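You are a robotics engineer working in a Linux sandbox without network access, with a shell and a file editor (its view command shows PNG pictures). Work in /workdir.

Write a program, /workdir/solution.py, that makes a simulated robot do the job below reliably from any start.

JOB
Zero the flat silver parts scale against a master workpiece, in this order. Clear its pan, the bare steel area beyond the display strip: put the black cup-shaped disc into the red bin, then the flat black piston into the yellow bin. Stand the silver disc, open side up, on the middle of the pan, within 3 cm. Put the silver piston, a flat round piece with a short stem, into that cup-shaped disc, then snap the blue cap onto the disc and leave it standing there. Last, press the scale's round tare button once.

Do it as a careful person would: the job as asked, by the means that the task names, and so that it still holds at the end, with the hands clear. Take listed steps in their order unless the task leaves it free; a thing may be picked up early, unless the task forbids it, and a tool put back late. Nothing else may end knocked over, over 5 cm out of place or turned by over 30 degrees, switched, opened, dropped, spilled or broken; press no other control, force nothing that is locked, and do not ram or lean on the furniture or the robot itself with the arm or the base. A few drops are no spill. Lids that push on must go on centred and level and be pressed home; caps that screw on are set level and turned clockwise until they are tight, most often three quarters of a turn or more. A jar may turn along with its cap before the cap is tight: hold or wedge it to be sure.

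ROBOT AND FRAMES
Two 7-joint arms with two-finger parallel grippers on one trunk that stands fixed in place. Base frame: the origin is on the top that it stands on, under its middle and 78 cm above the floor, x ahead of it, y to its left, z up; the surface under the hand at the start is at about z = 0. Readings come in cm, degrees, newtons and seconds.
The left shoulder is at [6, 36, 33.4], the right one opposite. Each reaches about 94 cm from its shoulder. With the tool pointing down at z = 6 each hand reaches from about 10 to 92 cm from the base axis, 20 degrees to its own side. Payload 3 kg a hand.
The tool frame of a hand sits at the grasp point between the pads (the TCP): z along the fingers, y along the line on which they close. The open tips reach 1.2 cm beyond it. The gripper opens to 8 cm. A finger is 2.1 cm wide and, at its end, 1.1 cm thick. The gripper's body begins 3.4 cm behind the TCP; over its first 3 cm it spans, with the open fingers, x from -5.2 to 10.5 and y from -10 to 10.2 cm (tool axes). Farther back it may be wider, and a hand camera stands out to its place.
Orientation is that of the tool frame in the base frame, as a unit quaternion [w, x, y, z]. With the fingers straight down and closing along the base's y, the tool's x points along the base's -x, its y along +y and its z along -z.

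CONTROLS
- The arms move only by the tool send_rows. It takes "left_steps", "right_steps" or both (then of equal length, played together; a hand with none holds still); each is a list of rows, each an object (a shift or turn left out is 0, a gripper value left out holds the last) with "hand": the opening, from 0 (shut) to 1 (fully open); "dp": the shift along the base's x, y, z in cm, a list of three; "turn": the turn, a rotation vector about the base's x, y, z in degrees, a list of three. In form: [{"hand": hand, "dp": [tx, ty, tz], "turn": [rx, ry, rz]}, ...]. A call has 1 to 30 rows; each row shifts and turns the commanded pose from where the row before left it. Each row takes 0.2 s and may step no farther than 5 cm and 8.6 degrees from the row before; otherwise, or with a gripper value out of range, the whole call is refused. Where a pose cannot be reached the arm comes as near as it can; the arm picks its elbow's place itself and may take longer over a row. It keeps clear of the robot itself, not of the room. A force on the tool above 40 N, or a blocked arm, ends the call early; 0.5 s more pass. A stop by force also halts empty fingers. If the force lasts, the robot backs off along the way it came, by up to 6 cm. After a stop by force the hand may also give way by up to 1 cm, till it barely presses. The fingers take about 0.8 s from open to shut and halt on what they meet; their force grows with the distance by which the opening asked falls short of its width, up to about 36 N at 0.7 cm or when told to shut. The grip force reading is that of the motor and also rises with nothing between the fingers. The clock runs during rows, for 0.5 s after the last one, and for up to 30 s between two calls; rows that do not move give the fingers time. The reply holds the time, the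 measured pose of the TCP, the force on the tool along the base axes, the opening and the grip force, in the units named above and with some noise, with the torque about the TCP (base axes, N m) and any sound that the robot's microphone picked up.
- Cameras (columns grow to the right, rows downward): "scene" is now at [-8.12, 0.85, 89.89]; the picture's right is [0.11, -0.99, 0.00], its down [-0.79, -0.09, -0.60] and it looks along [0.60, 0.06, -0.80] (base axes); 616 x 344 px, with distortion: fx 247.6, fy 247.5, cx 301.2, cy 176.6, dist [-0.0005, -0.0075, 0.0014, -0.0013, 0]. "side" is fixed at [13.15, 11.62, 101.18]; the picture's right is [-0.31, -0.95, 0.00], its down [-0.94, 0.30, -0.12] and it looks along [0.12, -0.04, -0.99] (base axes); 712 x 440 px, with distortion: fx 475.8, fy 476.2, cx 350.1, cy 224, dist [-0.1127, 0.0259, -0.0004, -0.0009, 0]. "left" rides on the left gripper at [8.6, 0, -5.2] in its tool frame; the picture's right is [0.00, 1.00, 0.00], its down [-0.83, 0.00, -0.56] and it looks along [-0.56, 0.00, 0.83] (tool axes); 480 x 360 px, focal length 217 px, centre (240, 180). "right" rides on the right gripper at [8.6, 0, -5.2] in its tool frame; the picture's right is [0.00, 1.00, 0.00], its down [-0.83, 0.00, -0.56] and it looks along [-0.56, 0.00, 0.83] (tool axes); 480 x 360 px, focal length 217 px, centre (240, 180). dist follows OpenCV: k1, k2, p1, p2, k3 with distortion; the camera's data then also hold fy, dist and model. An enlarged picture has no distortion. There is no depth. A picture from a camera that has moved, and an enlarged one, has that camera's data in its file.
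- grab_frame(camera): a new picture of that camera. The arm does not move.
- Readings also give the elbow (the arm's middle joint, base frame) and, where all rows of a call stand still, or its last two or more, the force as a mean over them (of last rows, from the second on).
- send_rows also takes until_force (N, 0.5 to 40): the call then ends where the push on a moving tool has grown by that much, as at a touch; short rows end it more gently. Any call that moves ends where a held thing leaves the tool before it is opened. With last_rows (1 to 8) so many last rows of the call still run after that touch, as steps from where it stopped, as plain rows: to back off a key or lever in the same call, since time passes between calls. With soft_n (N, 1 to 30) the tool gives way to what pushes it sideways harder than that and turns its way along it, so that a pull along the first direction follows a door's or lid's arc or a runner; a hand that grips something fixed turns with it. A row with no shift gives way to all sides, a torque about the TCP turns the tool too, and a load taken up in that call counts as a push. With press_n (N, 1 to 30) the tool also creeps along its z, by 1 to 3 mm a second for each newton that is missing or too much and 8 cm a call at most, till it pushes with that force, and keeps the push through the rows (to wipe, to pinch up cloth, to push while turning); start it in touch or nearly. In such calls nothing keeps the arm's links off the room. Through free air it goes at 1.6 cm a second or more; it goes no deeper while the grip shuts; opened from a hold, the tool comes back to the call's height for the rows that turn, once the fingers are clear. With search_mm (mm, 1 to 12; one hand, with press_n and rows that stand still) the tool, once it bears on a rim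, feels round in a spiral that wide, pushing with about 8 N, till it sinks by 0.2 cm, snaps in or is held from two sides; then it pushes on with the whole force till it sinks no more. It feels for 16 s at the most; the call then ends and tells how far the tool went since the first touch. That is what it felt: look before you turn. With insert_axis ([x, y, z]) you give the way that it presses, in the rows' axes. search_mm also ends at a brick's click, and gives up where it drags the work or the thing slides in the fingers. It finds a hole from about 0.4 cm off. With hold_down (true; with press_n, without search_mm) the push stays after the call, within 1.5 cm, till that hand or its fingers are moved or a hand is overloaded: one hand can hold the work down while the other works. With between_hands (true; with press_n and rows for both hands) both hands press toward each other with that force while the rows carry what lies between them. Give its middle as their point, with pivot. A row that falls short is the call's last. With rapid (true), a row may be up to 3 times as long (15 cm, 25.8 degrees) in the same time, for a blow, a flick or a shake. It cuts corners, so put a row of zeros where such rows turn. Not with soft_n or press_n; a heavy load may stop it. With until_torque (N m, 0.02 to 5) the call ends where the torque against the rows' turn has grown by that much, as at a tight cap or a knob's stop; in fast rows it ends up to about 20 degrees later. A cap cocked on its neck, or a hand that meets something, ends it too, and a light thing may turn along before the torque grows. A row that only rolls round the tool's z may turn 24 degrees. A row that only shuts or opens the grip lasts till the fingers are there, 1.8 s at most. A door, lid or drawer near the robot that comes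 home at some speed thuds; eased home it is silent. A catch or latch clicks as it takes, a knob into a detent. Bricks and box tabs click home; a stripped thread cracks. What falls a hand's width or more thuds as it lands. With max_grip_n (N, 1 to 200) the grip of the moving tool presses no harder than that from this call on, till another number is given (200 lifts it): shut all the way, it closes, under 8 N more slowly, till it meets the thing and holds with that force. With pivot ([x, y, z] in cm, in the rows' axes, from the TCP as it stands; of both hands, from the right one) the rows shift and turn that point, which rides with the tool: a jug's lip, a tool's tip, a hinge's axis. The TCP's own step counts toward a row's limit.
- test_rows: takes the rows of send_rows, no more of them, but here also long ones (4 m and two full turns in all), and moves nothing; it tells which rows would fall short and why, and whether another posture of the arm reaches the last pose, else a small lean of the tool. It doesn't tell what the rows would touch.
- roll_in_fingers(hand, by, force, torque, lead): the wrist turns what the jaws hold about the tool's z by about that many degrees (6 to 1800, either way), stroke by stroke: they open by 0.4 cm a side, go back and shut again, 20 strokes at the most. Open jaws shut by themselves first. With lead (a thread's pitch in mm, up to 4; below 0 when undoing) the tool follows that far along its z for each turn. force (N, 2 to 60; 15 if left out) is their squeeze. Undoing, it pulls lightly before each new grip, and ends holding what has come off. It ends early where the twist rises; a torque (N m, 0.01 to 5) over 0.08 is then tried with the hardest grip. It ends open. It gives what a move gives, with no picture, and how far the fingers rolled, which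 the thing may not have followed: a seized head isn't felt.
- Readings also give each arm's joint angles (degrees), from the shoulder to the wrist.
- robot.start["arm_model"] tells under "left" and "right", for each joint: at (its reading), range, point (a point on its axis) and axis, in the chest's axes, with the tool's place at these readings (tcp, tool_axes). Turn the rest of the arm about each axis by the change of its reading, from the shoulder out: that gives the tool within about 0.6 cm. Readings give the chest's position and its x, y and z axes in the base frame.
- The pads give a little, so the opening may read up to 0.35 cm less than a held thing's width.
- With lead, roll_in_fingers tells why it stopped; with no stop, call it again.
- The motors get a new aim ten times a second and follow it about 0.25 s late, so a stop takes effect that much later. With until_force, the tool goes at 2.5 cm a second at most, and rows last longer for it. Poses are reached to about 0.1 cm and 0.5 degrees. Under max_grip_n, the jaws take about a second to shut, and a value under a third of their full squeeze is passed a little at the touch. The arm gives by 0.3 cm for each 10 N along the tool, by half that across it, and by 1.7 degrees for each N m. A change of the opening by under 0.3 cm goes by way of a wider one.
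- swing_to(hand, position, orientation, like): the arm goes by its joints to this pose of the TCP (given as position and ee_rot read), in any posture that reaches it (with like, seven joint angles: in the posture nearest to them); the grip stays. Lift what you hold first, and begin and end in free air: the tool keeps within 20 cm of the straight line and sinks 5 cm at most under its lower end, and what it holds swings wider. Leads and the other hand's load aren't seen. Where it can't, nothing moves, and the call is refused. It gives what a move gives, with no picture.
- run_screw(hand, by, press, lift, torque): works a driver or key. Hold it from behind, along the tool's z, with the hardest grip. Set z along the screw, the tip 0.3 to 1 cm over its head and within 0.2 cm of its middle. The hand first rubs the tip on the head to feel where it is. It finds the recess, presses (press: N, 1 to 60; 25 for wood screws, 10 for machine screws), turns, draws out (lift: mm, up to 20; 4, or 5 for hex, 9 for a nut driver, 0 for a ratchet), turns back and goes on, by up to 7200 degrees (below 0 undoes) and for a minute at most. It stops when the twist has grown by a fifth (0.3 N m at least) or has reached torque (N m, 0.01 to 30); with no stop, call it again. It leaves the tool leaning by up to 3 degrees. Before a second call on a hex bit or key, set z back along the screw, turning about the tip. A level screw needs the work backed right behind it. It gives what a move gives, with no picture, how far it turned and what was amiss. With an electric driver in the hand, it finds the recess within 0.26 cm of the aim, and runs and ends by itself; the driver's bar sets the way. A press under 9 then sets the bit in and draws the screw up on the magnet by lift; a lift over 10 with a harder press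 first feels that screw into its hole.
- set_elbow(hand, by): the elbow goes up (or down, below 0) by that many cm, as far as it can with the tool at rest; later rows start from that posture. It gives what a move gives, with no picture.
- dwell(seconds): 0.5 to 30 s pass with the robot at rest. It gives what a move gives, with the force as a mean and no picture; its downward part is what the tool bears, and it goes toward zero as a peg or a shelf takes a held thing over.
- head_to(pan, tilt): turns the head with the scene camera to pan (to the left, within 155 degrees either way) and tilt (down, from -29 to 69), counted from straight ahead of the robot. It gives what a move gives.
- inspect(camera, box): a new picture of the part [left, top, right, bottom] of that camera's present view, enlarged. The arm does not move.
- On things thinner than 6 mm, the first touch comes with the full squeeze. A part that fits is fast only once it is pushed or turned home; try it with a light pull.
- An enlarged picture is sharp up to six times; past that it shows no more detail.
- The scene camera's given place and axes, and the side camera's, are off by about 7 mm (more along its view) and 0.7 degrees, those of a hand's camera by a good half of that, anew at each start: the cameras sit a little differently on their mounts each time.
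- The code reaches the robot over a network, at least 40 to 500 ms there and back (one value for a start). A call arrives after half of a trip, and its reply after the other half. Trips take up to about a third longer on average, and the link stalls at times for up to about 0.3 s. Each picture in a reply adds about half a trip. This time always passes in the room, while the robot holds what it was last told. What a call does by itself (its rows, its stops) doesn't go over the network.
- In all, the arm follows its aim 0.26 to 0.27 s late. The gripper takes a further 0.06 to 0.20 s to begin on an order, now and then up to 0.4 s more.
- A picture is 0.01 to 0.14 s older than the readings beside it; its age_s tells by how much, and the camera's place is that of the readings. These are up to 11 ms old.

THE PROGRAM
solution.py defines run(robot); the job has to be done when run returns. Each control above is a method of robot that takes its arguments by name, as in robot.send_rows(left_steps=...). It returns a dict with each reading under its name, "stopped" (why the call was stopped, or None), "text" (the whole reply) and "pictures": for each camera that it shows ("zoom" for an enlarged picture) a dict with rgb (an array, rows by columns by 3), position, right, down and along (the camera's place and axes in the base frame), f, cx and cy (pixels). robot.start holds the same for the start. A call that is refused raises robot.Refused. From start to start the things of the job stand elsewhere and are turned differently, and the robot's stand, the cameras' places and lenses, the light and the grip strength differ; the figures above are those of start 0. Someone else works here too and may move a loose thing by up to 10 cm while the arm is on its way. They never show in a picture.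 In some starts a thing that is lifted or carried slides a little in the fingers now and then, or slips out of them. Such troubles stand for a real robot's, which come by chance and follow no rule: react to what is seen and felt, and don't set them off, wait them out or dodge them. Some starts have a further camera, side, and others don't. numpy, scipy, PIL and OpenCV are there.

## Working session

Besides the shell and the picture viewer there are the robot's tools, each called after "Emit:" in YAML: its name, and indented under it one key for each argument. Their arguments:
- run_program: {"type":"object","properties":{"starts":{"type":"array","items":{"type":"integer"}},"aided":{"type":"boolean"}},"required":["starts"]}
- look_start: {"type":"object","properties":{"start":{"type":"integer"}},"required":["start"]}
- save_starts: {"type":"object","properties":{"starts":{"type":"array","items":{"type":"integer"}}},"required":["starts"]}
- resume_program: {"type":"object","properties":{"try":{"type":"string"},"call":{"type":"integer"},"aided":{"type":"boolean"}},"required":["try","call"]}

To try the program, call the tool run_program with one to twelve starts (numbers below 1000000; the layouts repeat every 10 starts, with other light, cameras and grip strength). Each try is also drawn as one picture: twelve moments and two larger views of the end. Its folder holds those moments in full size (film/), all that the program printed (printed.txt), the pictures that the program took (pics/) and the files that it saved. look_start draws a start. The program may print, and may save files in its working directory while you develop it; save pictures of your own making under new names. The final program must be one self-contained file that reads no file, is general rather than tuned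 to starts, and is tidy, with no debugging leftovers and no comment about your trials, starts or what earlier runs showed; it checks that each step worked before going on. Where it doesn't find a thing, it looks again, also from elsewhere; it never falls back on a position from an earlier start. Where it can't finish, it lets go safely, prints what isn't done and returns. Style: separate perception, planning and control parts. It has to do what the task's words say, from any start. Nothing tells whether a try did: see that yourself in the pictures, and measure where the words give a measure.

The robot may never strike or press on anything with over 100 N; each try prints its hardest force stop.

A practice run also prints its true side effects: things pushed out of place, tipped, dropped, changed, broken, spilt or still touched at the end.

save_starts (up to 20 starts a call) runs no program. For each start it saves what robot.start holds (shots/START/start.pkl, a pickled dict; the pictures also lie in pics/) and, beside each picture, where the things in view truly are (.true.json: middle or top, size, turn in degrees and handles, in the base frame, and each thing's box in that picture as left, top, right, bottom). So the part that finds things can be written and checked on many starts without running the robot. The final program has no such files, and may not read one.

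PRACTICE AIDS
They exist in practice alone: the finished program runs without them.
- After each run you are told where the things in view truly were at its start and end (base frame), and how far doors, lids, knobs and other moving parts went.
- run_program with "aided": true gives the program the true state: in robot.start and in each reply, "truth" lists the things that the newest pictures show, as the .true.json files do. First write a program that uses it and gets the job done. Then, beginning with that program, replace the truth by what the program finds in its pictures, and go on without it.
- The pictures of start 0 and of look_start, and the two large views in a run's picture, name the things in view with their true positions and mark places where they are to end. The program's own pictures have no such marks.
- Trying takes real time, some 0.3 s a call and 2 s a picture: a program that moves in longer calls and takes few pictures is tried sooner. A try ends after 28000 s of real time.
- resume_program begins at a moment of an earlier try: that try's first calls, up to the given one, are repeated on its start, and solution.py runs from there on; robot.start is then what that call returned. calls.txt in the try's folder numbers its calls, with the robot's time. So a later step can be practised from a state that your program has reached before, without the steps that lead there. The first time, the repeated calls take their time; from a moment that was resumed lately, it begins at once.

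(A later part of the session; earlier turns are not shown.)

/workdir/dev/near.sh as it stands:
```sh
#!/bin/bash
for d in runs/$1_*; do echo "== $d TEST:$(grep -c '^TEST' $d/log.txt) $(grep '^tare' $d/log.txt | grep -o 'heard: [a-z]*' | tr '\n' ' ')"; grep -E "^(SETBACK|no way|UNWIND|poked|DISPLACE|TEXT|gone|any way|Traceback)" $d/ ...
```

Emit:
run_program:
  starts: [167,168,169,170,171,172,173,174,175,176,177,178]

```text
start 167: the program ran to its end; ended at 303 s after 186 calls; force stops 0; side effects: none; picture: runs/067_start167/film.png
truly, at the start (base frame, cm): disc middle [40.8, 1.3, 2.9], turned -11.0 degrees; rejects bin middle [38.3, 28.0, 2.5], turned 21.0 degrees; piston middle [37.0, 6.8, 2.6], turned -168.0 degrees; pistons bin middle [47.9, -24.4, 2.5], turned 166.0 degrees; disc middle [34.9, 14.4, 1.3], turned 76.0 degrees; parts scale pan top [36.7, 1.1, 1.8], turned -90.0 degrees; piston middle [47.3, 9.6, 0.8], turned 2.0 degrees; parts scale tare button middle [28.7, -4.1, 1.9], slid to -0.0 (shut 0.0, open 0.2); pallet plate middle [59.5, 4.8, 13.0], turned 0.0 degrees; disc middle [56.4, 11.1, 16.1], turned 0.0 degrees; emergency stop middle [49.0, 39.9, 8.1], slid to 0.0 (shut 0.0, open 0.8); cap middle [45.4, -11.0, 0.4], turned 0.0 degrees; conveyor stop button middle [43.2, 39.9, 6.0], slid to -0.0 (shut 0.0, open 0.4); conveyor start button middle [43.2, 43.8, 6.0], slid to -0.0 (shut 0.0, open 0.4); belt speed dial middle [44.1, 48.5, 6.4], turned to 0.0 degrees (shut -45.0, open 45.0); parts scale middle [34.9, 1.1, 0.9], turned -90.0 degrees
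truly, at the end (base frame, cm): disc middle [37.5, 28.5, 1.4], turned 10.0 degrees; rejects bin middle [38.2, 28.0, 2.5], turned 21.0 degrees; piston middle [47.5, -24.3, 1.1], turned -170.0 degrees; pistons bin middle [47.9, -24.4, 2.5], turned 166.0 degrees; disc middle [37.1, 1.1, 3.1], turned 72.0 degrees; parts scale pan top [36.7, 1.1, 1.8], turned -90.0 degrees; piston middle [37.1, 1.1, 3.1], turned 0.0 degrees; parts scale tare button middle [28.7, -4.1, 1.9], slid to -0.0 (shut 0.0, open 0.2); pallet gate middle [47.1, 65.0, 13.5], slid to 0.0 (shut 0.0, open 2.4); press lever middle [43.5, 90.5, 32.0], turned to -0.0 degrees (shut 0.0, open 90.0); destination switch middle [44.3, 55.3, 6.4], turned to -45.0 degrees (shut -45.0, open 45.0); belt speed dial middle [44.1, 48.5, 6.4], turned to 0.0 degrees (shut -45.0, open 45.0); main switch middle [49.6, 55.3, 6.4], turned to 90.0 degrees (shut 0.0, open 90.0); conveyor start button middle [43.2, 43.8, 6.0], slid to -0.0 (shut 0.0, open 0.4); emergency stop middle [49.0, 39.9, 8.1], slid to 0.0 (shut 0.0, open 0.8); conveyor stop button middle [43.2, 39.9, 6.0], slid to -0.0 (shut 0.0, open 0.4)
truly, parts that move: parts scale tare button slides from 0 (shut) to 2 (open) mm: -0 at the start, -0 to -0 on the way, -0 at the end; emergency stop slides from 0 (shut) to 8 (open) mm: 0 at the start, 0 to 0 on the way, 0 at the end; conveyor stop button slides from 0 (shut) to 4 (open) mm: -0 at the start, -0 to -0 on the way, -0 at the end; conveyor start button slides from 0 (shut) to 4 (open) mm: -0 at the start, -0 to -0 on the way, -0 at the end; belt speed dial turns from -45 (shut) to 45 (open) degrees: 0 at the start, 0 to 0 on the way, 0 at the end; main switch turns from 0 (shut) to 90 (open) degrees: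 90 at the start, 90 to 90 on the way, 90 at the end; pallet gate slides from 0 (shut) to 24 (open) mm: 0 at the start, 0 to 0 on the way, 0 at the end; destination switch turns from -45 (shut) to 45 (open) degrees: -45 at the start, -45 to -45 on the way, -45 at the end
Done.

start 168: the program ran to its end; ended at 409 s after 300 calls; force stops 0; side effects: none; picture: runs/067_start168/film.png
truly, at the start (base frame, cm): disc middle [22.1, -13.1, 2.9], turned 97.0 degrees; rejects bin middle [23.7, 18.7, 2.5], turned -157.0 degrees; piston middle [23.3, -4.4, 2.6], turned 0.0 degrees; pistons bin middle [27.2, -35.9, 2.5], turned -140.0 degrees; disc middle [14.9, 6.4, 1.3], turned 97.0 degrees; parts scale pan top [23.3, -7.9, 1.8], turned -90.0 degrees; piston middle [39.8, 0.6, 0.8], turned 28.0 degrees; parts scale tare button middle [15.3, -13.1, 1.9], slid to -0.0 (shut 0.0, open 0.2); pallet plate middle [49.5, 4.8, 13.0], turned 0.0 degrees; disc middle [46.4, 11.1, 16.1], turned 0.0 degrees; cap middle [32.0, -20.0, 0.4], turned 0.0 degrees
truly, at the end (base frame, cm): disc middle [23.3, 17.9, 1.4], turned 139.0 degrees; rejects bin middle [23.7, 18.7, 2.5], turned -157.0 degrees; piston middle [28.4, -34.5, 1.1], turned -18.0 degrees; pistons bin middle [27.2, -35.9, 2.5], turned -140.0 degrees; disc middle [23.4, -8.0, 3.1], turned 89.0 degrees; parts scale pan top [23.3, -7.9, 1.8], turned -90.0 degrees; piston middle [23.3, -8.0, 3.1], turned 26.0 degrees; parts scale tare button middle [15.3, -13.1, 1.9], slid to -0.0 (shut 0.0, open 0.2); pallet gate middle [37.1, 65.0, 13.5], slid to 0.0 (shut 0.0, open 2.4); destination switch middle [34.3, 55.3, 6.4], turned to -45.0 degrees (shut -45.0, open 45.0); main switch middle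 [39.6, 55.3, 6.4], turned to 90.0 degrees (shut 0.0, open 90.0); belt speed dial middle [34.1, 48.5, 6.4], turned to 0.0 degrees (shut -45.0, open 45.0); emergency stop middle [39.0, 39.9, 8.1], slid to 0.0 (shut 0.0, open 0.8); conveyor start button middle [33.2, 43.8, 6.0], slid to -0.0 (shut 0.0, open 0.4); conveyor stop button middle [33.2, 39.9, 6.0], slid to -0.0 (shut 0.0, open 0.4); measure button middle [23.6, 76.0, 2.7], slid to -0.0 (shut 0.0, open 0.4)
truly, parts that move: parts scale tare button slides from 0 (shut) to 2 (open) mm: -0 at the start, -0 to -0 on the way, -0 at the end; pallet gate slides from 0 (shut) to 24 (open) mm: 0 at the start, 0 to 0 on the way, 0 at the end; destination switch turns from -45 (shut) to 45 (open) degrees: -45 at the start, -45 to -45 on the way, -45 at the end; main switch turns from 0 (shut) to 90 (open) degrees: 90 at the start, 90 to 90 on the way, 90 at the end; belt speed dial turns from -45 (shut) to 45 (open) degrees: 0 at the start, 0 to 0 on the way, 0 at the end; emergency stop slides from 0 (shut) to 8 (open) mm: 0 at the start, 0 to 0 on the way, 0 at the end; conveyor start button slides from 0 (shut) to 4 (open) mm: -0 at the start, -0 to -0 on the way, -0 at the end; conveyor stop button slides from 0 (shut) to 4 (open) mm: -0 at the start, -0 to -0 on the way, -0 at the end
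Done.

start 169: the program ran to its end; ended at 404 s after 232 calls; force stops 0; side effects: none; picture: runs/067_start169/film.png
truly, at the start (base frame, cm): disc middle [30.7, -10.6, 2.9], turned 72.0 degrees; rejects bin middle [32.4, 23.5, 2.5], turned 101.0 degrees; piston middle [29.7, -3.0, 2.6], turned 47.0 degrees; pistons bin middle [37.8, -38.9, 2.5], turned -180.0 degrees; disc middle [29.2, 9.7, 1.3], turned -141.0 degrees; parts scale pan top [28.3, -7.9, 1.8], turned -90.0 degrees; piston middle [44.6, 0.3, 0.8], turned -21.0 degrees; parts scale tare button middle [20.3, -13.1, 1.9], slid to -0.0 (shut 0.0, open 0.2); disc middle [51.4, 6.1, 16.1], turned 0.0 degrees; pallet plate middle [54.5, -0.2, 13.0], turned 0.0 degrees; cap middle [37.0, -19.9, 0.4], turned 0.0 degrees; emergency stop middle [44.0, 34.9, 8.1], slid to 0.0 (shut 0.0, open 0.8); conveyor stop button middle [38.2, 34.9, 6.0], slid to -0.0 (shut 0.0, open 0.4); parts scale middle [26.5, -7.9, 0.9], turned -90.0 degrees; conveyor start button middle [38.2, 38.8, 6.0], slid to -0.0 (shut 0.0, open 0.4); belt speed dial middle [39.1, 43.5, 6.4], turned to 0.0 degrees (shut -45.0, open 45.0)
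truly, at the end (base frame, cm): disc middle [31.8, 22.8, 1.4], turned 52.0 degrees; rejects bin middle [32.4, 23.5, 2.5], turned 101.0 degrees; piston middle [39.8, -38.9, 1.1], turned -14.0 degrees; pistons bin middle [37.8, -38.9, 2.5], turned -180.0 degrees; disc middle [28.3, -7.8, 3.1], turned -137.0 degrees; parts scale pan top [28.3, -7.9, 1.8], turned -90.0 degrees; piston middle [28.4, -7.9, 3.1], turned -47.0 degrees; parts scale tare button middle [20.3, -13.1, 1.9], slid to -0.0 (shut 0.0, open 0.2); pallet gate middle [42.1, 60.0, 13.5], slid to 0.0 (shut 0.0, open 2.4); press lever middle [38.5, 85.5, 32.0], turned to -0.0 degrees (shut 0.0, open 90.0); destination switch middle [39.3, 50.3, 6.4], turned to -45.0 degrees (shut -45.0, open 45.0); main switch middle [44.6, 50.3, 6.4], turned to 90.0 degrees (shut 0.0, open 90.0); belt speed dial middle [39.1, 43.5, 6.4], turned to 0.0 degrees (shut -45.0, open 45.0); press ram middle [35.0, 90.0, 19.5], slid to 0.0 (shut 0.0, open 6.6); conveyor start button middle [38.2, 38.8, 6.0], slid to -0.0 (shut 0.0, open 0.4); emergency stop middle [44.0, 34.9, 8.1], slid to 0.0 (shut 0.0, open 0.8)
truly, parts that move: parts scale tare button slides from 0 (shut) to 2 (open) mm: -0 at the start, -0 to -0 on the way, -0 at the end; emergency stop slides from 0 (shut) to 8 (open) mm: 0 at the start, 0 to 0 on the way, 0 at the end; conveyor stop button slides from 0 (shut) to 4 (open) mm: -0 at the start, -0 to -0 on the way, -0 at the end; conveyor start button slides from 0 (shut) to 4 (open) mm: -0 at the start, -0 to -0 on the way, -0 at the end; belt speed dial turns from -45 (shut) to 45 (open) degrees: 0 at the start, 0 to 0 on the way, 0 at the end; pallet gate slides from 0 (shut) to 24 (open) mm: 0 at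 the start, 0 to 0 on the way, 0 at the end; press lever turns from 0 (shut) to 90 (open) degrees: -0 at the start, -0 to -0 on the way, -0 at the end; destination switch turns from -45 (shut) to 45 (open) degrees: -45 at the start, -45 to -45 on the way, -45 at the end
Setback: the silver piston was no longer under the fingers.
Done.

start 170: the program ran to its end; ended at 374 s after 180 calls; force stops 0; side effects: none; picture: runs/067_start170/film.png
truly, at the start (base frame, cm): disc middle [30.8, 6.7, 2.9], turned -151.0 degrees; rejects bin middle [39.5, 31.0, 2.5], turned -84.0 degrees; piston middle [36.3, 13.3, 2.6], turned -117.0 degrees; pistons bin middle [49.5, -13.6, 2.5], turned 88.0 degrees; disc middle [25.3, 22.3, 1.3], turned 169.0 degrees; parts scale pan top [33.3, 10.2, 1.8], turned -90.0 degrees; piston middle [48.0, 10.4, 0.8], turned -123.0 degrees; parts scale tare button middle [25.3, 5.0, 1.9], slid to -0.0 (shut 0.0, open 0.2); pallet plate middle [59.5, 9.8, 13.0], turned 0.0 degrees; emergency stop middle [49.0, 44.9, 8.1], slid to 0.0 (shut 0.0, open 0.8); conveyor stop button middle [43.2, 44.9, 6.0], slid to -0.0 (shut 0.0, open 0.4); conveyor start button middle [43.2, 48.8, 6.0], slid to -0.0 (shut 0.0, open 0.4); disc middle [56.4, 16.1, 16.1], turned 0.0 degrees; belt speed dial middle [44.1, 53.5, 6.4], turned to 0.0 degrees (shut -45.0, open 45.0); main switch middle [49.6, 60.3, 6.4], turned to 90.0 degrees (shut 0.0, open 90.0); destination switch middle [44.3, 60.3, 6.4], turned to -45.0 degrees (shut -45.0, open 45.0)
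truly, at the end (base frame, cm): disc middle [39.6, 30.4, 1.4], turned 179.0 degrees; rejects bin middle [39.5, 31.0, 2.5], turned -84.0 degrees; piston middle [49.6, -13.9, 1.1], turned -146.0 degrees; pistons bin middle [49.5, -13.6, 2.5], turned 88.0 degrees; disc middle [33.3, 10.7, 3.1], turned 178.0 degrees; parts scale pan top [33.3, 10.2, 1.8], turned -90.0 degrees; piston middle [33.2, 10.7, 3.1], turned -122.0 degrees; parts scale tare button middle [25.3, 5.0, 1.9], slid to -0.0 (shut 0.0, open 0.2); pallet gate middle [47.1, 70.0, 13.5], slid to 0.0 (shut 0.0, open 2.4); belt speed dial middle [44.1, 53.5, 6.4], turned to 0.0 degrees (shut -45.0, open 45.0); destination switch middle [44.3, 60.3, 6.4], turned to -45.0 degrees (shut -45.0, open 45.0); conveyor start button middle [43.2, 48.8, 6.0], slid to -0.0 (shut 0.0, open 0.4); main switch middle [49.6, 60.3, 6.4], turned to 90.0 degrees (shut 0.0, open 90.0); emergency stop middle [49.0, 44.9, 8.1], slid to 0.0 (shut 0.0, open 0.8); conveyor stop button middle [43.2, 44.9, 6.0], slid to -0.0 (shut 0.0, open 0.4); press lever middle [43.5, 95.5, 32.0], turned to -0.0 degrees (shut 0.0, open 90.0)
truly, parts that move: parts scale tare button slides from 0 (shut) to 2 (open) mm: -0 at the start, -0 to -0 on the way, -0 at the end; emergency stop slides from 0 (shut) to 8 (open) mm: 0 at the start, 0 to 0 on the way, 0 at the end; conveyor stop button slides from 0 (shut) to 4 (open) mm: -0 at the start, -0 to -0 on the way, -0 at the end; conveyor start button slides from 0 (shut) to 4 (open) mm: -0 at the start, -0 to -0 on the way, -0 at the end; belt speed dial turns from -45 (shut) to 45 (open) degrees: 0 at the start, 0 to 0 on the way, 0 at the end; main switch turns from 0 (shut) to 90 (open) degrees: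 90 at the start, 90 to 90 on the way, 90 at the end; destination switch turns from -45 (shut) to 45 (open) degrees: -45 at the start, -45 to -45 on the way, -45 at the end; pallet gate slides from 0 (shut) to 24 (open) mm: 0 at the start, 0 to 0 on the way, 0 at the end
Done.

start 171: the program ran to its end; ended at 410 s after 212 calls; force stops 0; side effects: none; picture: runs/067_start171/film.png
truly, at the start (base frame, cm): disc middle [26.0, -6.3, 2.9], turned 133.0 degrees; rejects bin middle [30.3, 30.7, 2.5], turned 11.0 degrees; piston middle [30.8, 4.4, 2.6], turned 67.0 degrees; pistons bin middle [35.9, -24.0, 2.5], turned -4.0 degrees; disc middle [24.5, 16.5, 1.3], turned -167.0 degrees; parts scale pan top [28.3, -0.5, 1.8], turned -90.0 degrees; piston middle [39.4, 4.1, 0.8], turned -43.0 degrees; parts scale tare button middle [20.3, -5.7, 1.9], slid to -0.0 (shut 0.0, open 0.2); disc middle [51.4, 16.1, 16.1], turned 0.0 degrees; emergency stop middle [44.0, 44.9, 8.1], slid to 0.0 (shut 0.0, open 0.8); pallet plate middle [54.5, 9.8, 13.0], turned 0.0 degrees; conveyor stop button middle [38.2, 44.9, 6.0], slid to -0.0 (shut 0.0, open 0.4); conveyor start button middle [38.2, 48.8, 6.0], slid to -0.0 (shut 0.0, open 0.4); belt speed dial middle [39.1, 53.5, 6.4], turned to 0.0 degrees (shut -45.0, open 45.0); main switch middle [44.6, 60.3, 6.4], turned to 90.0 degrees (shut 0.0, open 90.0); destination switch middle [39.3, 60.3, 6.4], turned to -45.0 degrees (shut -45.0, open 45.0)
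truly, at the end (base frame, cm): disc middle [30.4, 30.2, 1.4], turned 153.0 degrees; rejects bin middle [30.3, 30.7, 2.5], turned 12.0 degrees; piston middle [36.1, -23.4, 1.1], turned 48.0 degrees; pistons bin middle [35.9, -24.0, 2.5], turned -4.0 degrees; disc middle [28.4, -0.6, 3.1], turned -162.0 degrees; parts scale pan top [28.3, -0.5, 1.8], turned -90.0 degrees; piston middle [28.4, -0.6, 3.1], turned -42.0 degrees; parts scale tare button middle [20.3, -5.7, 1.9], slid to -0.0 (shut 0.0, open 0.2); pallet gate middle [42.1, 70.0, 13.5], slid to 0.0 (shut 0.0, open 2.4); belt speed dial middle [39.1, 53.5, 6.4], turned to 0.0 degrees (shut -45.0, open 45.0); destination switch middle [39.3, 60.3, 6.4], turned to -45.0 degrees (shut -45.0, open 45.0); conveyor start button middle [38.2, 48.8, 6.0], slid to -0.0 (shut 0.0, open 0.4); main switch middle [44.6, 60.3, 6.4], turned to 90.0 degrees (shut 0.0, open 90.0); emergency stop middle [44.0, 44.9, 8.1], slid to 0.0 (shut 0.0, open 0.8); conveyor stop button middle [38.2, 44.9, 6.0], slid to -0.0 (shut 0.0, open 0.4); press lever middle [38.5, 95.5, 32.0], turned to -0.0 degrees (shut 0.0, open 90.0)
truly, parts that move: parts scale tare button slides from 0 (shut) to 2 (open) mm: -0 at the start, -0 to -0 on the way, -0 at the end; emergency stop slides from 0 (shut) to 8 (open) mm: 0 at the start, 0 to 0 on the way, 0 at the end; conveyor stop button slides from 0 (shut) to 4 (open) mm: -0 at the start, -0 to -0 on the way, -0 at the end; conveyor start button slides from 0 (shut) to 4 (open) mm: -0 at the start, -0 to -0 on the way, -0 at the end; belt speed dial turns from -45 (shut) to 45 (open) degrees: 0 at the start, 0 to 0 on the way, 0 at the end; main switch turns from 0 (shut) to 90 (open) degrees: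 90 at the start, 90 to 90 on the way, 90 at the end; destination switch turns from -45 (shut) to 45 (open) degrees: -45 at the start, -45 to -45 on the way, -45 at the end; pallet gate slides from 0 (shut) to 24 (open) mm: 0 at the start, 0 to 0 on the way, 0 at the end
Done.

start 172: the program ran to its end; ended at 351 s after 205 calls; force stops 0; side effects: none; picture: runs/067_start172/film.png
truly, at the start (base frame, cm): disc middle [26.4, -9.1, 2.9], turned 82.0 degrees; rejects bin middle [28.5, 18.9, 2.5], turned -75.0 degrees; piston middle [24.3, -2.6, 2.6], turned -93.0 degrees; pistons bin middle [39.5, -29.2, 2.5], turned 172.0 degrees; disc middle [15.5, 9.5, 1.3], turned 166.0 degrees; parts scale pan top [23.3, -4.8, 1.8], turned -90.0 degrees; piston middle [35.5, -1.4, 0.8], turned -10.0 degrees; parts scale tare button middle [15.3, -10.0, 1.9], slid to -0.0 (shut 0.0, open 0.2); disc middle [46.4, 11.1, 16.1], turned 0.0 degrees; pallet plate middle [49.5, 4.8, 13.0], turned 0.0 degrees; emergency stop middle [39.0, 39.9, 8.1], slid to 0.0 (shut 0.0, open 0.8); cap middle [32.0, -16.8, 0.4], turned 0.0 degrees; conveyor stop button middle [33.2, 39.9, 6.0], slid to -0.0 (shut 0.0, open 0.4); conveyor start button middle [33.2, 43.8, 6.0], slid to -0.0 (shut 0.0, open 0.4)
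truly, at the end (base frame, cm): disc middle [28.5, 19.2, 1.4], turned 62.0 degrees; rejects bin middle [28.5, 18.9, 2.5], turned -75.0 degrees; piston middle [39.6, -29.1, 1.1], turned -94.0 degrees; pistons bin middle [39.5, -29.2, 2.5], turned 172.0 degrees; disc middle [23.1, -4.5, 3.1], turned 160.0 degrees; parts scale pan top [23.3, -4.8, 1.8], turned -90.0 degrees; piston middle [23.1, -4.6, 3.1], turned 40.0 degrees; parts scale tare button middle [15.3, -10.0, 1.9], slid to -0.0 (shut 0.0, open 0.2); pallet gate middle [37.1, 65.0, 13.5], slid to 0.0 (shut 0.0, open 2.4); destination switch middle [34.3, 55.3, 6.4], turned to -45.0 degrees (shut -45.0, open 45.0); main switch middle [39.6, 55.3, 6.4], turned to 90.0 degrees (shut 0.0, open 90.0); belt speed dial middle [34.1, 48.5, 6.4], turned to 0.0 degrees (shut -45.0, open 45.0); emergency stop middle [39.0, 39.9, 8.1], slid to 0.0 (shut 0.0, open 0.8); conveyor start button middle [33.2, 43.8, 6.0], slid to -0.0 (shut 0.0, open 0.4); conveyor stop button middle [33.2, 39.9, 6.0], slid to -0.0 (shut 0.0, open 0.4); disc tray middle [16.5, 55.0, 0.8], turned 0.0 degrees
truly, parts that move: parts scale tare button slides from 0 (shut) to 2 (open) mm: -0 at the start, -0 to -0 on the way, -0 at the end; emergency stop slides from 0 (shut) to 8 (open) mm: 0 at the start, 0 to 0 on the way, 0 at the end; conveyor stop button slides from 0 (shut) to 4 (open) mm: -0 at the start, -0 to -0 on the way, -0 at the end; conveyor start button slides from 0 (shut) to 4 (open) mm: -0 at the start, -0 to -0 on the way, -0 at the end; pallet gate slides from 0 (shut) to 24 (open) mm: 0 at the start, 0 to 0 on the way, 0 at the end; destination switch turns from -45 (shut) to 45 (open) degrees: -45 at the start, -45 to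 -45 on the way, -45 at the end; main switch turns from 0 (shut) to 90 (open) degrees: 90 at the start, 90 to 90 on the way, 90 at the end; belt speed dial turns from -45 (shut) to 45 (open) degrees: 0 at the start, 0 to 0 on the way, 0 at the end
Done.

start 173: the program ran to its end; ended at 319 s after 179 calls; force stops 0; side effects: none; picture: runs/067_start173/film.png
truly, at the start (base frame, cm): disc middle [25.1, 2.6, 2.9], turned -81.0 degrees; rejects bin middle [26.4, 27.0, 2.5], turned -171.0 degrees; piston middle [23.5, 10.1, 2.6], turned 99.0 degrees; pistons bin middle [40.6, -28.5, 2.5], turned 78.0 degrees; disc middle [17.5, 17.0, 1.3], turned 0.0 degrees; parts scale pan top [20.8, 6.1, 1.8], turned -90.0 degrees; piston middle [36.9, 4.2, 0.8], turned -70.0 degrees; parts scale tare button middle [12.8, 0.9, 1.9], slid to -0.0 (shut 0.0, open 0.2); disc middle [46.4, 16.1, 16.1], turned 0.0 degrees; pallet plate middle [49.5, 9.8, 13.0], turned 0.0 degrees; emergency stop middle [39.0, 44.9, 8.1], slid to 0.0 (shut 0.0, open 0.8); conveyor stop button middle [33.2, 44.9, 6.0], slid to -0.0 (shut 0.0, open 0.4); conveyor start button middle [33.2, 48.8, 6.0], slid to -0.0 (shut 0.0, open 0.4); belt speed dial middle [34.1, 53.5, 6.4], turned to 0.0 degrees (shut -45.0, open 45.0); main switch middle [39.6, 60.3, 6.4], turned to 90.0 degrees (shut 0.0, open 90.0); destination switch middle [34.3, 60.3, 6.4], turned to -45.0 degrees (shut -45.0, open 45.0)
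truly, at the end (base frame, cm): disc middle [26.1, 26.7, 1.4], turned -40.0 degrees; rejects bin middle [26.4, 27.0, 2.5], turned -171.0 degrees; piston middle [40.6, -28.7, 1.1], turned 49.0 degrees; pistons bin middle [40.6, -28.5, 2.5], turned 78.0 degrees; disc middle [21.1, 6.2, 3.1], turned -4.0 degrees; parts scale pan top [20.8, 6.1, 1.8], turned -90.0 degrees; piston middle [21.1, 6.2, 3.1], turned -65.0 degrees; parts scale tare button middle [12.8, 0.9, 1.9], slid to -0.0 (shut 0.0, open 0.2); pallet gate middle [37.1, 70.0, 13.5], slid to 0.0 (shut 0.0, open 2.4); belt speed dial middle [34.1, 53.5, 6.4], turned to 0.0 degrees (shut -45.0, open 45.0); destination switch middle [34.3, 60.3, 6.4], turned to -45.0 degrees (shut -45.0, open 45.0); main switch middle [39.6, 60.3, 6.4], turned to 90.0 degrees (shut 0.0, open 90.0); emergency stop middle [39.0, 44.9, 8.1], slid to 0.0 (shut 0.0, open 0.8); conveyor start button middle [33.2, 48.8, 6.0], slid to -0.0 (shut 0.0, open 0.4); conveyor stop button middle [33.2, 44.9, 6.0], slid to -0.0 (shut 0.0, open 0.4)
truly, parts that move: parts scale tare button slides from 0 (shut) to 2 (open) mm: -0 at the start, -0 to -0 on the way, -0 at the end; emergency stop slides from 0 (shut) to 8 (open) mm: 0 at the start, 0 to 0 on the way, 0 at the end; conveyor stop button slides from 0 (shut) to 4 (open) mm: -0 at the start, -0 to -0 on the way, -0 at the end; conveyor start button slides from 0 (shut) to 4 (open) mm: -0 at the start, -0 to -0 on the way, -0 at the end; belt speed dial turns from -45 (shut) to 45 (open) degrees: 0 at the start, 0 to 0 on the way, 0 at the end; main switch turns from 0 (shut) to 90 (open) degrees: 90 at the start, 90 to 90 on the way, 90 at the end; destination switch turns from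 -45 (shut) to 45 (open) degrees: -45 at the start, -45 to -45 on the way, -45 at the end; pallet gate slides from 0 (shut) to 24 (open) mm: 0 at the start, 0 to 0 on the way, 0 at the end
Done.

start 174: the program ran to its end; ended at 328 s after 179 calls; force stops 0; side effects: none; picture: runs/067_start174/film.png
truly, at the start (base frame, cm): disc middle [21.8, 0.5, 2.9], turned -160.0 degrees; rejects bin middle [32.3, 23.0, 2.5], turned -165.0 degrees; piston middle [18.1, 7.2, 2.6], turned 32.0 degrees; pistons bin middle [38.4, -29.0, 2.5], turned -23.0 degrees; disc middle [16.5, 18.2, 1.3], turned -55.0 degrees; parts scale pan top [23.3, 5.5, 1.8], turned -90.0 degrees; piston middle [35.9, 7.1, 0.8], turned -166.0 degrees; parts scale tare button middle [15.3, 0.3, 1.9], slid to -0.0 (shut 0.0, open 0.2); emergency stop middle [39.0, 39.9, 8.1], slid to 0.0 (shut 0.0, open 0.8); pallet plate middle [49.5, 4.8, 13.0], turned 0.0 degrees; disc middle [46.4, 11.1, 16.1], turned 0.0 degrees; conveyor stop button middle [33.2, 39.9, 6.0], slid to -0.0 (shut 0.0, open 0.4); conveyor start button middle [33.2, 43.8, 6.0], slid to -0.0 (shut 0.0, open 0.4); main switch middle [39.6, 55.3, 6.4], turned to 90.0 degrees (shut 0.0, open 90.0); belt speed dial middle [34.1, 48.5, 6.4], turned to 0.0 degrees (shut -45.0, open 45.0); pallet gate middle [37.1, 65.0, 13.5], slid to 0.0 (shut 0.0, open 2.4)
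truly, at the end (base frame, cm): disc middle [32.5, 23.4, 1.4], turned -148.0 degrees; rejects bin middle [32.3, 23.0, 2.5], turned -165.0 degrees; piston middle [39.0, -28.6, 1.1], turned 22.0 degrees; pistons bin middle [38.4, -29.0, 2.5], turned -23.0 degrees; disc middle [23.4, 5.5, 3.1], turned -62.0 degrees; parts scale pan top [23.3, 5.5, 1.8], turned -90.0 degrees; piston middle [23.3, 5.4, 3.1], turned -155.0 degrees; parts scale tare button middle [15.3, 0.3, 1.9], slid to -0.0 (shut 0.0, open 0.2); pallet gate middle [37.1, 65.0, 13.5], slid to 0.0 (shut 0.0, open 2.4); destination switch middle [34.3, 55.3, 6.4], turned to -45.0 degrees (shut -45.0, open 45.0); main switch middle [39.6, 55.3, 6.4], turned to 90.0 degrees (shut 0.0, open 90.0); belt speed dial middle [34.1, 48.5, 6.4], turned to 0.0 degrees (shut -45.0, open 45.0); emergency stop middle [39.0, 39.9, 8.1], slid to 0.0 (shut 0.0, open 0.8); conveyor start button middle [33.2, 43.8, 6.0], slid to -0.0 (shut 0.0, open 0.4); conveyor stop button middle [33.2, 39.9, 6.0], slid to -0.0 (shut 0.0, open 0.4); disc tray middle [16.5, 55.0, 0.8], turned 0.0 degrees
truly, parts that move: parts scale tare button slides from 0 (shut) to 2 (open) mm: -0 at the start, -0 to -0 on the way, -0 at the end; emergency stop slides from 0 (shut) to 8 (open) mm: 0 at the start, 0 to 0 on the way, 0 at the end; conveyor stop button slides from 0 (shut) to 4 (open) mm: -0 at the start, -0 to -0 on the way, -0 at the end; conveyor start button slides from 0 (shut) to 4 (open) mm: -0 at the start, -0 to -0 on the way, -0 at the end; main switch turns from 0 (shut) to 90 (open) degrees: 90 at the start, 90 to 90 on the way, 90 at the end; belt speed dial turns from -45 (shut) to 45 (open) degrees: 0 at the start, 0 to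 0 on the way, 0 at the end; pallet gate slides from 0 (shut) to 24 (open) mm: 0 at the start, 0 to 0 on the way, 0 at the end; destination switch turns from -45 (shut) to 45 (open) degrees: -45 at the start, -45 to -45 on the way, -45 at the end
Done.

start 175: the program ran to its end; ended at 465 s after 223 calls; force stops 0; side effects: none; picture: runs/067_start175/film.png
truly, at the start (base frame, cm): disc middle [31.8, -8.2, 2.9], turned 38.0 degrees; rejects bin middle [29.0, 24.2, 2.5], turned -152.0 degrees; piston middle [26.2, 0.4, 2.6], turned -75.0 degrees; pistons bin middle [37.3, -34.8, 2.5], turned -7.0 degrees; disc middle [13.9, 10.1, 1.3], turned 53.0 degrees; parts scale pan top [28.3, -2.8, 1.8], turned -90.0 degrees; piston middle [39.3, 8.5, 0.8], turned 19.0 degrees; parts scale tare button middle [20.3, -8.0, 1.9], slid to -0.0 (shut 0.0, open 0.2); disc middle [51.4, 11.1, 16.1], turned 0.0 degrees; pallet plate middle [54.5, 4.8, 13.0], turned 0.0 degrees; emergency stop middle [44.0, 39.9, 8.1], slid to 0.0 (shut 0.0, open 0.8); conveyor stop button middle [38.2, 39.9, 6.0], slid to -0.0 (shut 0.0, open 0.4); conveyor start button middle [38.2, 43.8, 6.0], slid to -0.0 (shut 0.0, open 0.4); cap middle [37.0, -14.9, 0.4], turned 0.0 degrees; belt speed dial middle [39.1, 48.5, 6.4], turned to 0.0 degrees (shut -45.0, open 45.0); main switch middle [44.6, 55.3, 6.4], turned to 90.0 degrees (shut 0.0, open 90.0)
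truly, at the end (base frame, cm): disc middle [29.5, 24.7, 1.4], turned 107.0 degrees; rejects bin middle [29.0, 24.2, 2.5], turned -152.0 degrees; piston middle [37.1, -34.3, 1.1], turned -85.0 degrees; pistons bin middle [37.3, -34.8, 2.5], turned -7.0 degrees; disc middle [28.3, -2.4, 3.1], turned 63.0 degrees; parts scale pan top [28.3, -2.8, 1.8], turned -90.0 degrees; piston middle [28.3, -2.4, 3.1], turned 19.0 degrees; parts scale tare button middle [20.3, -8.0, 1.9], slid to -0.0 (shut 0.0, open 0.2); pallet gate middle [42.1, 65.0, 13.5], slid to 0.0 (shut 0.0, open 2.4); press lever middle [38.5, 90.5, 32.0], turned to -0.0 degrees (shut 0.0, open 90.0); destination switch middle [39.3, 55.3, 6.4], turned to -45.0 degrees (shut -45.0, open 45.0); belt speed dial middle [39.1, 48.5, 6.4], turned to 0.0 degrees (shut -45.0, open 45.0); main switch middle [44.6, 55.3, 6.4], turned to 90.0 degrees (shut 0.0, open 90.0); conveyor start button middle [38.2, 43.8, 6.0], slid to -0.0 (shut 0.0, open 0.4); emergency stop middle [44.0, 39.9, 8.1], slid to 0.0 (shut 0.0, open 0.8); conveyor stop button middle [38.2, 39.9, 6.0], slid to -0.0 (shut 0.0, open 0.4)
truly, parts that move: parts scale tare button slides from 0 (shut) to 2 (open) mm: -0 at the start, -0 to -0 on the way, -0 at the end; emergency stop slides from 0 (shut) to 8 (open) mm: 0 at the start, 0 to 0 on the way, 0 at the end; conveyor stop button slides from 0 (shut) to 4 (open) mm: -0 at the start, -0 to -0 on the way, -0 at the end; conveyor start button slides from 0 (shut) to 4 (open) mm: -0 at the start, -0 to -0 on the way, -0 at the end; belt speed dial turns from -45 (shut) to 45 (open) degrees: 0 at the start, 0 to 0 on the way, 0 at the end; main switch turns from 0 (shut) to 90 (open) degrees: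 90 at the start, 90 to 90 on the way, 90 at the end; pallet gate slides from 0 (shut) to 24 (open) mm: 0 at the start, 0 to 0 on the way, 0 at the end; press lever turns from 0 (shut) to 90 (open) degrees: -0 at the start, -0 to -0 on the way, -0 at the end
Setback: the silver disc was not where it had been seen.
Done.

start 176: the program ran to its end; ended at 374 s after 215 calls; force stops 1, the hardest at 40 N; side effects: none; picture: runs/067_start176/film.png
truly, at the start (base frame, cm): disc middle [26.9, 1.2, 2.9], turned -35.0 degrees; rejects bin middle [38.2, 29.2, 2.5], turned -23.0 degrees; piston middle [35.4, 6.0, 2.6], turned 106.0 degrees; pistons bin middle [41.5, -18.4, 2.5], turned 107.0 degrees; disc middle [19.7, 17.7, 1.3], turned -88.0 degrees; parts scale pan top [31.8, 6.1, 1.8], turned -90.0 degrees; piston middle [40.5, 10.0, 0.8], turned 0.0 degrees; parts scale tare button middle [23.8, 0.9, 1.9], slid to -0.0 (shut 0.0, open 0.2); disc middle [46.4, 16.1, 16.1], turned 0.0 degrees; emergency stop middle [39.0, 44.9, 8.1], slid to 0.0 (shut 0.0, open 0.8); pallet plate middle [49.5, 9.8, 13.0], turned 0.0 degrees; conveyor stop button middle [33.2, 44.9, 6.0], slid to -0.0 (shut 0.0, open 0.4); conveyor start button middle [33.2, 48.8, 6.0], slid to -0.0 (shut 0.0, open 0.4); belt speed dial middle [34.1, 53.5, 6.4], turned to 0.0 degrees (shut -45.0, open 45.0); main switch middle [39.6, 60.3, 6.4], turned to 90.0 degrees (shut 0.0, open 90.0); cap middle [40.5, -6.0, 0.4], turned 0.0 degrees
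truly, at the end (base frame, cm): disc middle [38.7, 29.5, 1.4], turned -15.0 degrees; rejects bin middle [38.2, 29.2, 2.5], turned -23.0 degrees; piston middle [41.8, -18.6, 1.1], turned 61.0 degrees; pistons bin middle [41.5, -18.4, 2.5], turned 107.0 degrees; disc middle [31.7, 5.9, 3.1], turned -78.0 degrees; parts scale pan top [31.8, 6.1, 1.8], turned -90.0 degrees; piston middle [31.7, 5.9, 3.1], turned 12.0 degrees; parts scale tare button middle [23.8, 0.9, 1.9], slid to -0.0 (shut 0.0, open 0.2); pallet gate middle [37.1, 70.0, 13.5], slid to 0.0 (shut 0.0, open 2.4); destination switch middle [34.3, 60.3, 6.4], turned to -45.0 degrees (shut -45.0, open 45.0); belt speed dial middle [34.1, 53.5, 6.4], turned to 0.0 degrees (shut -45.0, open 45.0); main switch middle [39.6, 60.3, 6.4], turned to 90.0 degrees (shut 0.0, open 90.0); emergency stop middle [39.0, 44.9, 8.1], slid to 0.0 (shut 0.0, open 0.8); conveyor start button middle [33.2, 48.8, 6.0], slid to -0.0 (shut 0.0, open 0.4); conveyor stop button middle [33.2, 44.9, 6.0], slid to -0.0 (shut 0.0, open 0.4); press lever middle [33.5, 95.5, 32.0], turned to -0.0 degrees (shut 0.0, open 90.0)
truly, parts that move: parts scale tare button slides from 0 (shut) to 2 (open) mm: -0 at the start, -0 to -0 on the way, -0 at the end; emergency stop slides from 0 (shut) to 8 (open) mm: 0 at the start, 0 to 0 on the way, 0 at the end; conveyor stop button slides from 0 (shut) to 4 (open) mm: -0 at the start, -0 to -0 on the way, -0 at the end; conveyor start button slides from 0 (shut) to 4 (open) mm: -0 at the start, -0 to -0 on the way, -0 at the end; belt speed dial turns from -45 (shut) to 45 (open) degrees: 0 at the start, 0 to 0 on the way, 0 at the end; main switch turns from 0 (shut) to 90 (open) degrees: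 90 at the start, 90 to 90 on the way, 90 at the end; pallet gate slides from 0 (shut) to 24 (open) mm: 0 at the start, 0 to 0 on the way, 0 at the end; destination switch turns from -45 (shut) to 45 (open) degrees: -45 at the start, -45 to -45 on the way, -45 at the end
Setback: the black piston was no longer under the fingers.
Setback: the fingers did not get hold of the black piston.
Done.

start 177: the program ran to its end; ended at 338 s after 199 calls; force stops 0; side effects: none; picture: runs/067_start177/film.png
truly, at the start (base frame, cm): disc middle [40.8, 1.3, 2.9], turned -11.0 degrees; rejects bin middle [38.3, 28.0, 2.5], turned 21.0 degrees; piston middle [37.0, 6.8, 2.6], turned -168.0 degrees; pistons bin middle [47.9, -24.4, 2.5], turned 166.0 degrees; disc middle [34.9, 14.4, 1.3], turned 76.0 degrees; parts scale pan top [36.7, 1.1, 1.8], turned -90.0 degrees; piston middle [47.3, 9.6, 0.8], turned 2.0 degrees; parts scale tare button middle [28.7, -4.1, 1.9], slid to -0.0 (shut 0.0, open 0.2); pallet plate middle [59.5, 4.8, 13.0], turned 0.0 degrees; disc middle [56.4, 11.1, 16.1], turned 0.0 degrees; emergency stop middle [49.0, 39.9, 8.1], slid to 0.0 (shut 0.0, open 0.8); cap middle [45.4, -11.0, 0.4], turned 0.0 degrees; conveyor stop button middle [43.2, 39.9, 6.0], slid to -0.0 (shut 0.0, open 0.4); conveyor start button middle [43.2, 43.8, 6.0], slid to -0.0 (shut 0.0, open 0.4); belt speed dial middle [44.1, 48.5, 6.4], turned to 0.0 degrees (shut -45.0, open 45.0); main switch middle [49.6, 55.3, 6.4], turned to 90.0 degrees (shut 0.0, open 90.0)
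truly, at the end (base frame, cm): disc middle [37.6, 27.7, 1.4], turned 10.0 degrees; rejects bin middle [38.2, 28.1, 2.5], turned 21.0 degrees; piston middle [47.3, -24.5, 1.1], turned -169.0 degrees; pistons bin middle [47.9, -24.4, 2.5], turned 166.0 degrees; disc middle [36.5, 0.9, 3.1], turned 68.0 degrees; parts scale pan top [36.7, 1.1, 1.8], turned -90.0 degrees; piston middle [36.5, 0.9, 3.1], turned 8.0 degrees; parts scale tare button middle [28.7, -4.1, 1.9], slid to -0.0 (shut 0.0, open 0.2); pallet gate middle [47.1, 65.0, 13.5], slid to 0.0 (shut 0.0, open 2.4); destination switch middle [44.3, 55.3, 6.4], turned to -45.0 degrees (shut -45.0, open 45.0); belt speed dial middle [44.1, 48.5, 6.4], turned to 0.0 degrees (shut -45.0, open 45.0); main switch middle [49.6, 55.3, 6.4], turned to 90.0 degrees (shut 0.0, open 90.0); conveyor start button middle [43.2, 43.8, 6.0], slid to -0.0 (shut 0.0, open 0.4); emergency stop middle [49.0, 39.9, 8.1], slid to 0.0 (shut 0.0, open 0.8); conveyor stop button middle [43.2, 39.9, 6.0], slid to -0.0 (shut 0.0, open 0.4); disc tray middle [26.5, 55.0, 0.8], turned 0.0 degrees
truly, parts that move: parts scale tare button slides from 0 (shut) to 2 (open) mm: -0 at the start, -0 to -0 on the way, -0 at the end; emergency stop slides from 0 (shut) to 8 (open) mm: 0 at the start, 0 to 0 on the way, 0 at the end; conveyor stop button slides from 0 (shut) to 4 (open) mm: -0 at the start, -0 to -0 on the way, -0 at the end; conveyor start button slides from 0 (shut) to 4 (open) mm: -0 at the start, -0 to -0 on the way, -0 at the end; belt speed dial turns from -45 (shut) to 45 (open) degrees: 0 at the start, 0 to 0 on the way, 0 at the end; main switch turns from 0 (shut) to 90 (open) degrees: 90 at the start, 90 to 90 on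 the way, 90 at the end; pallet gate slides from 0 (shut) to 24 (open) mm: 0 at the start, 0 to 0 on the way, 0 at the end; destination switch turns from -45 (shut) to 45 (open) degrees: -45 at the start, -45 to -45 on the way, -45 at the end
Setback: the silver disc slipped out of the fingers.
Done.

start 178: the program ran to its end; ended at 386 s after 213 calls; force stops 0; side effects: none; picture: runs/067_start178/film.png
truly, at the start (base frame, cm): disc middle [22.1, -13.1, 2.9], turned 97.0 degrees; rejects bin middle [23.7, 18.7, 2.5], turned -157.0 degrees; piston middle [23.3, -4.4, 2.6], turned 0.0 degrees; pistons bin middle [27.2, -35.9, 2.5], turned -140.0 degrees; disc middle [14.9, 6.4, 1.3], turned 97.0 degrees; parts scale pan top [23.3, -7.9, 1.8], turned -90.0 degrees; piston middle [39.8, 0.6, 0.8], turned 28.0 degrees; parts scale tare button middle [15.3, -13.1, 1.9], slid to -0.0 (shut 0.0, open 0.2); disc middle [46.4, 11.1, 16.1], turned 0.0 degrees; pallet plate middle [49.5, 4.8, 13.0], turned 0.0 degrees; cap middle [32.0, -20.0, 0.4], turned 0.0 degrees; emergency stop middle [39.0, 39.9, 8.1], slid to 0.0 (shut 0.0, open 0.8)
truly, at the end (base frame, cm): disc middle [24.0, 18.6, 1.4], turned 146.0 degrees; rejects bin middle [23.7, 18.7, 2.5], turned -157.0 degrees; piston middle [29.3, -34.4, 1.1], turned -10.0 degrees; pistons bin middle [27.2, -35.9, 2.5], turned -140.0 degrees; disc middle [23.6, -8.2, 3.1], turned 90.0 degrees; parts scale pan top [23.3, -7.9, 1.8], turned -90.0 degrees; piston middle [23.6, -8.2, 3.1], turned 27.0 degrees; parts scale tare button middle [15.3, -13.1, 1.9], slid to -0.0 (shut 0.0, open 0.2); pallet gate middle [37.1, 65.0, 13.5], slid to 0.0 (shut 0.0, open 2.4); press lever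 middle [33.5, 90.5, 32.0], turned to -0.0 degrees (shut 0.0, open 90.0); destination switch middle [34.3, 55.3, 6.4], turned to -45.0 degrees (shut -45.0, open 45.0); main switch middle [39.6, 55.3, 6.4], turned to 90.0 degrees (shut 0.0, open 90.0); belt speed dial middle [34.1, 48.5, 6.4], turned to 0.0 degrees (shut -45.0, open 45.0); emergency stop middle [39.0, 39.9, 8.1], slid to 0.0 (shut 0.0, open 0.8); conveyor start button middle [33.2, 43.8, 6.0], slid to -0.0 (shut 0.0, open 0.4); conveyor stop button middle [33.2, 39.9, 6.0], slid to -0.0 (shut 0.0, open 0.4)
truly, parts that move: parts scale tare button slides from 0 (shut) to 2 (open) mm: -0 at the start, -0 to -0 on the way, -0 at the end; emergency stop slides from 0 (shut) to 8 (open) mm: 0 at the start, 0 to 0 on the way, 0 at the end; pallet gate slides from 0 (shut) to 24 (open) mm: 0 at the start, 0 to 0 on the way, 0 at the end; press lever turns from 0 (shut) to 90 (open) degrees: -0 at the start, -0 to -0 on the way, -0 at the end; destination switch turns from -45 (shut) to 45 (open) degrees: -45 at the start, -45 to -45 on the way, -45 at the end; main switch turns from 0 (shut) to 90 (open) degrees: 90 at the start, 90 to 90 on the way, 90 at the end; belt speed dial turns from -45 (shut) to 45 (open) degrees: 0 at the start, 0 to 0 on the way, 0 at the end; conveyor start button slides from 0 (shut) to 4 (open) mm: -0 at the start, -0 to -0 on the way, -0 at the end
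Done.
```

```bash
cd /workdir && dev/near.sh 067 330; echo; grep -n -B28 -A12 "SETBACK the fingers did not" runs/067_start176/log.txt | sed -e 's/Pose(point=array//g; s/\([0-9]\.[0-9][0-9]\)[0-9]*/\1/g' | cut -c1-250
```

```text
== runs/067_start167 TEST:0 heard: click 
== runs/067_start168 TEST:87 heard: click 
no way ([23.1, -4.4,  3.8]), yaw=(-70.1), pitch=(0.4)) ([ 28.3, -34.6,   9.2]), yaw=(-80.0), pitch=(0.4))
no way ([23.1, -4.4,  3.8]), yaw=(-70.1), pitch=(0.4)) ([ 28.3, -34.6,   9.2]), yaw=(-50.0), pitch=(0.4))
no way ([23.1, -4.4,  3.8]), yaw=(-70.1), pitch=(0.4)) ([ 28.3, -34.6,   9.2]), yaw=(-30.0), pitch=(0.4))
== runs/067_start169 TEST:0 heard: click 
SETBACK the silver piston was no longer under the fingers [42.1  0.3  8.8 ] 202.2 
== runs/067_start170 TEST:0 heard: click 
== runs/067_start171 TEST:0 heard: click 
== runs/067_start172 TEST:0 heard: click 
== runs/067_start173 TEST:0 heard: click 
== runs/067_start174 TEST:0 heard: click 
== runs/067_start175 TEST:0 heard: click 
SETBACK the silver disc was not where it had been seen [13.9 10.5 24.1] 57.4 
== runs/067_start176 TEST:0 heard: click 
SETBACK the black piston was no longer under the fingers [35.4  5.8 10.9] 129.4 
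TEXT stopped in row 1 (right hand): the force on the tool passed its limit at 40 N (the readings are from after the stop); the commanded pose is now the measured one [] [31.0 11.1   3.6] 2.1
SETBACK the fingers did not get hold of the black piston [31.1 11.2  10.6] 158.9 
== runs/067_start177 TEST:0 heard: click 
TEXT stopped in row 9 (right hand): the held thing left the tool; the commanded pose is now the measured one [] [35.3 11.3  6.1] 0.1
SETBACK the silver disc slipped out of the fingers [35.3 11.3  6.1] 164.5 
== runs/067_start178 TEST:0 heard: click 

58-sight black piston [35.65  5.75  1.8 ] -> [35.46  5.91  1.84] 0.63
59-J right [34, 26, 18, 133, -21, 23, 60] [35.4, 5.9, 5.4]
60-sight black piston [35.49  5.91  1.8 ] -> [35.99  6.41  1.82] 0.09
61-J right [30, 18, 23, 135, -14, 30, 55] [35.4, 5.8, 10.9]
62-SETBACK the black piston was no longer under the fingers [35.41  5.83 10.91] 129.4 
63-plan black piston ('right', ([35.48,  5.91,  3.77      ]), yaw=(10.0), pitch=(0.0)), 2.6)
64-J right [30, 18, 23, 135, -14, 29, 55] [35.4, 5.8, 10.9]
65-J right [30, 18, 23, 135, -14, 29, 55] [35.5, 6.0, 10.6]
66-follow red (40.2,31.1,68) 0.63 0.0
67-scale (30.1,6.1,1) 0.27 0.28
68-sight black piston [35.49  5.91  1.8 ] -> [36.16  7.01  0.65] 0.1
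69-J right [25, 6, 27, 125, 10, 60, 45] [35.6, 5.8, 24.0]
70-sight black piston [31.19 11.11  1.8 ] -> [31.09 11.05  2.34] 0.79
71-survey ((35.48), (5.91), 24) (30.1,6.0,0) (49.8,9.5,0) {'red': (38.4,29.2,338), 'yellow': (41.6,-18.7,108)} {'blue cap': [40.9, -6.3, 0.0], 'silver disc': [19.8, 17.4, 0.0], 'silver piston': [40.7, 9.8, 0.0], 'black disc': [38.7, 29.4, 0.3], 'blac
72-plan black piston ('right', ([31.14, 11.14,  3.77      ]), yaw=(60.0), pitch=(0.0)), 2.6)
73-J right [25, 6, 27, 125, 10, 60, 45] [35.6, 5.8, 24.0]
74-J right [30, 23, 30, 130, -21, 32, 17] [31.2, 11.1, 10.7]
75-follow red (37.7,31.1,95) 0.36 0.0
76-scale (30.0,6.1,0) 0.38 0.38
77-sight black piston [31.14 11.15  1.8 ] -> [31.08 11.13  1.85] 0.58
78-J right [35, 30, 24, 128, -28, 27, 22] [31.1, 11.2, 5.3]
79-sight black piston [31.1  11.16  1.8 ] -> [31.08 11.13  1.8 ] 0.62
80-J right [36, 32, 23, 127, -30, 26, 23] [31.0, 11.1, 3.6]
81-J right [36, 32, 22, 128, -30, 25, 23] [31.0, 11.1, 3.6]
82-TEXT stopped in row 1 (right hand): the force on the tool passed its limit at 40 N (the readings are from after the stop); the commanded pose is now the measured one [] [31.03 11.1   3.62] 2.16
83-gripped black piston 2.16 [-0.05 -0.03 -0.15]
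84-J right [36, 32, 22, 127, -30, 25, 23] [31.0, 11.1, 3.6]
85-J right [30, 23, 30, 130, -21, 32, 16] [31.1, 11.2, 10.6]
86:SETBACK the fingers did not get hold of the black piston [31.13 11.2  10.64] 158.9 
87-plan black piston ('right', ([31.09, 11.16,  3.77      ]), yaw=(60.0), pitch=(0.0)), 2.6)
88-J right [30, 23, 30, 130, -21, 32, 16] [31.1, 11.2, 10.6]
89-J right [31, 22, 30, 130, -21, 32, 17] [31.1, 11.1, 10.9]
90-follow red (37.6,31.2,95) 0.33 0.0
91-scale (30.0,6.2,0) 0.37 0.37
92-sight black piston [31.1  11.16  1.8 ] -> [30.92 11.24  1.9 ] 0.57
93-J right [35, 30, 24, 128, -28, 26, 22] [30.8, 11.5, 5.1]
94-sight black piston [30.95 11.3   1.8 ] -> [30.96 11.28  1.81] 0.62
95-J right [36, 32, 23, 127, -29, 26, 23] [31.0, 11.3, 3.7]
96-J right [36, 32, 23, 127, -29, 26, 23] [31.0, 11.3, 3.7]
97-gripped black piston 0.67 [ 0.   -0.02 -0.08]
98-J right [16, 4, 25, 162, -6, 15, 16] [32.9, -11.0, 8.8]
```

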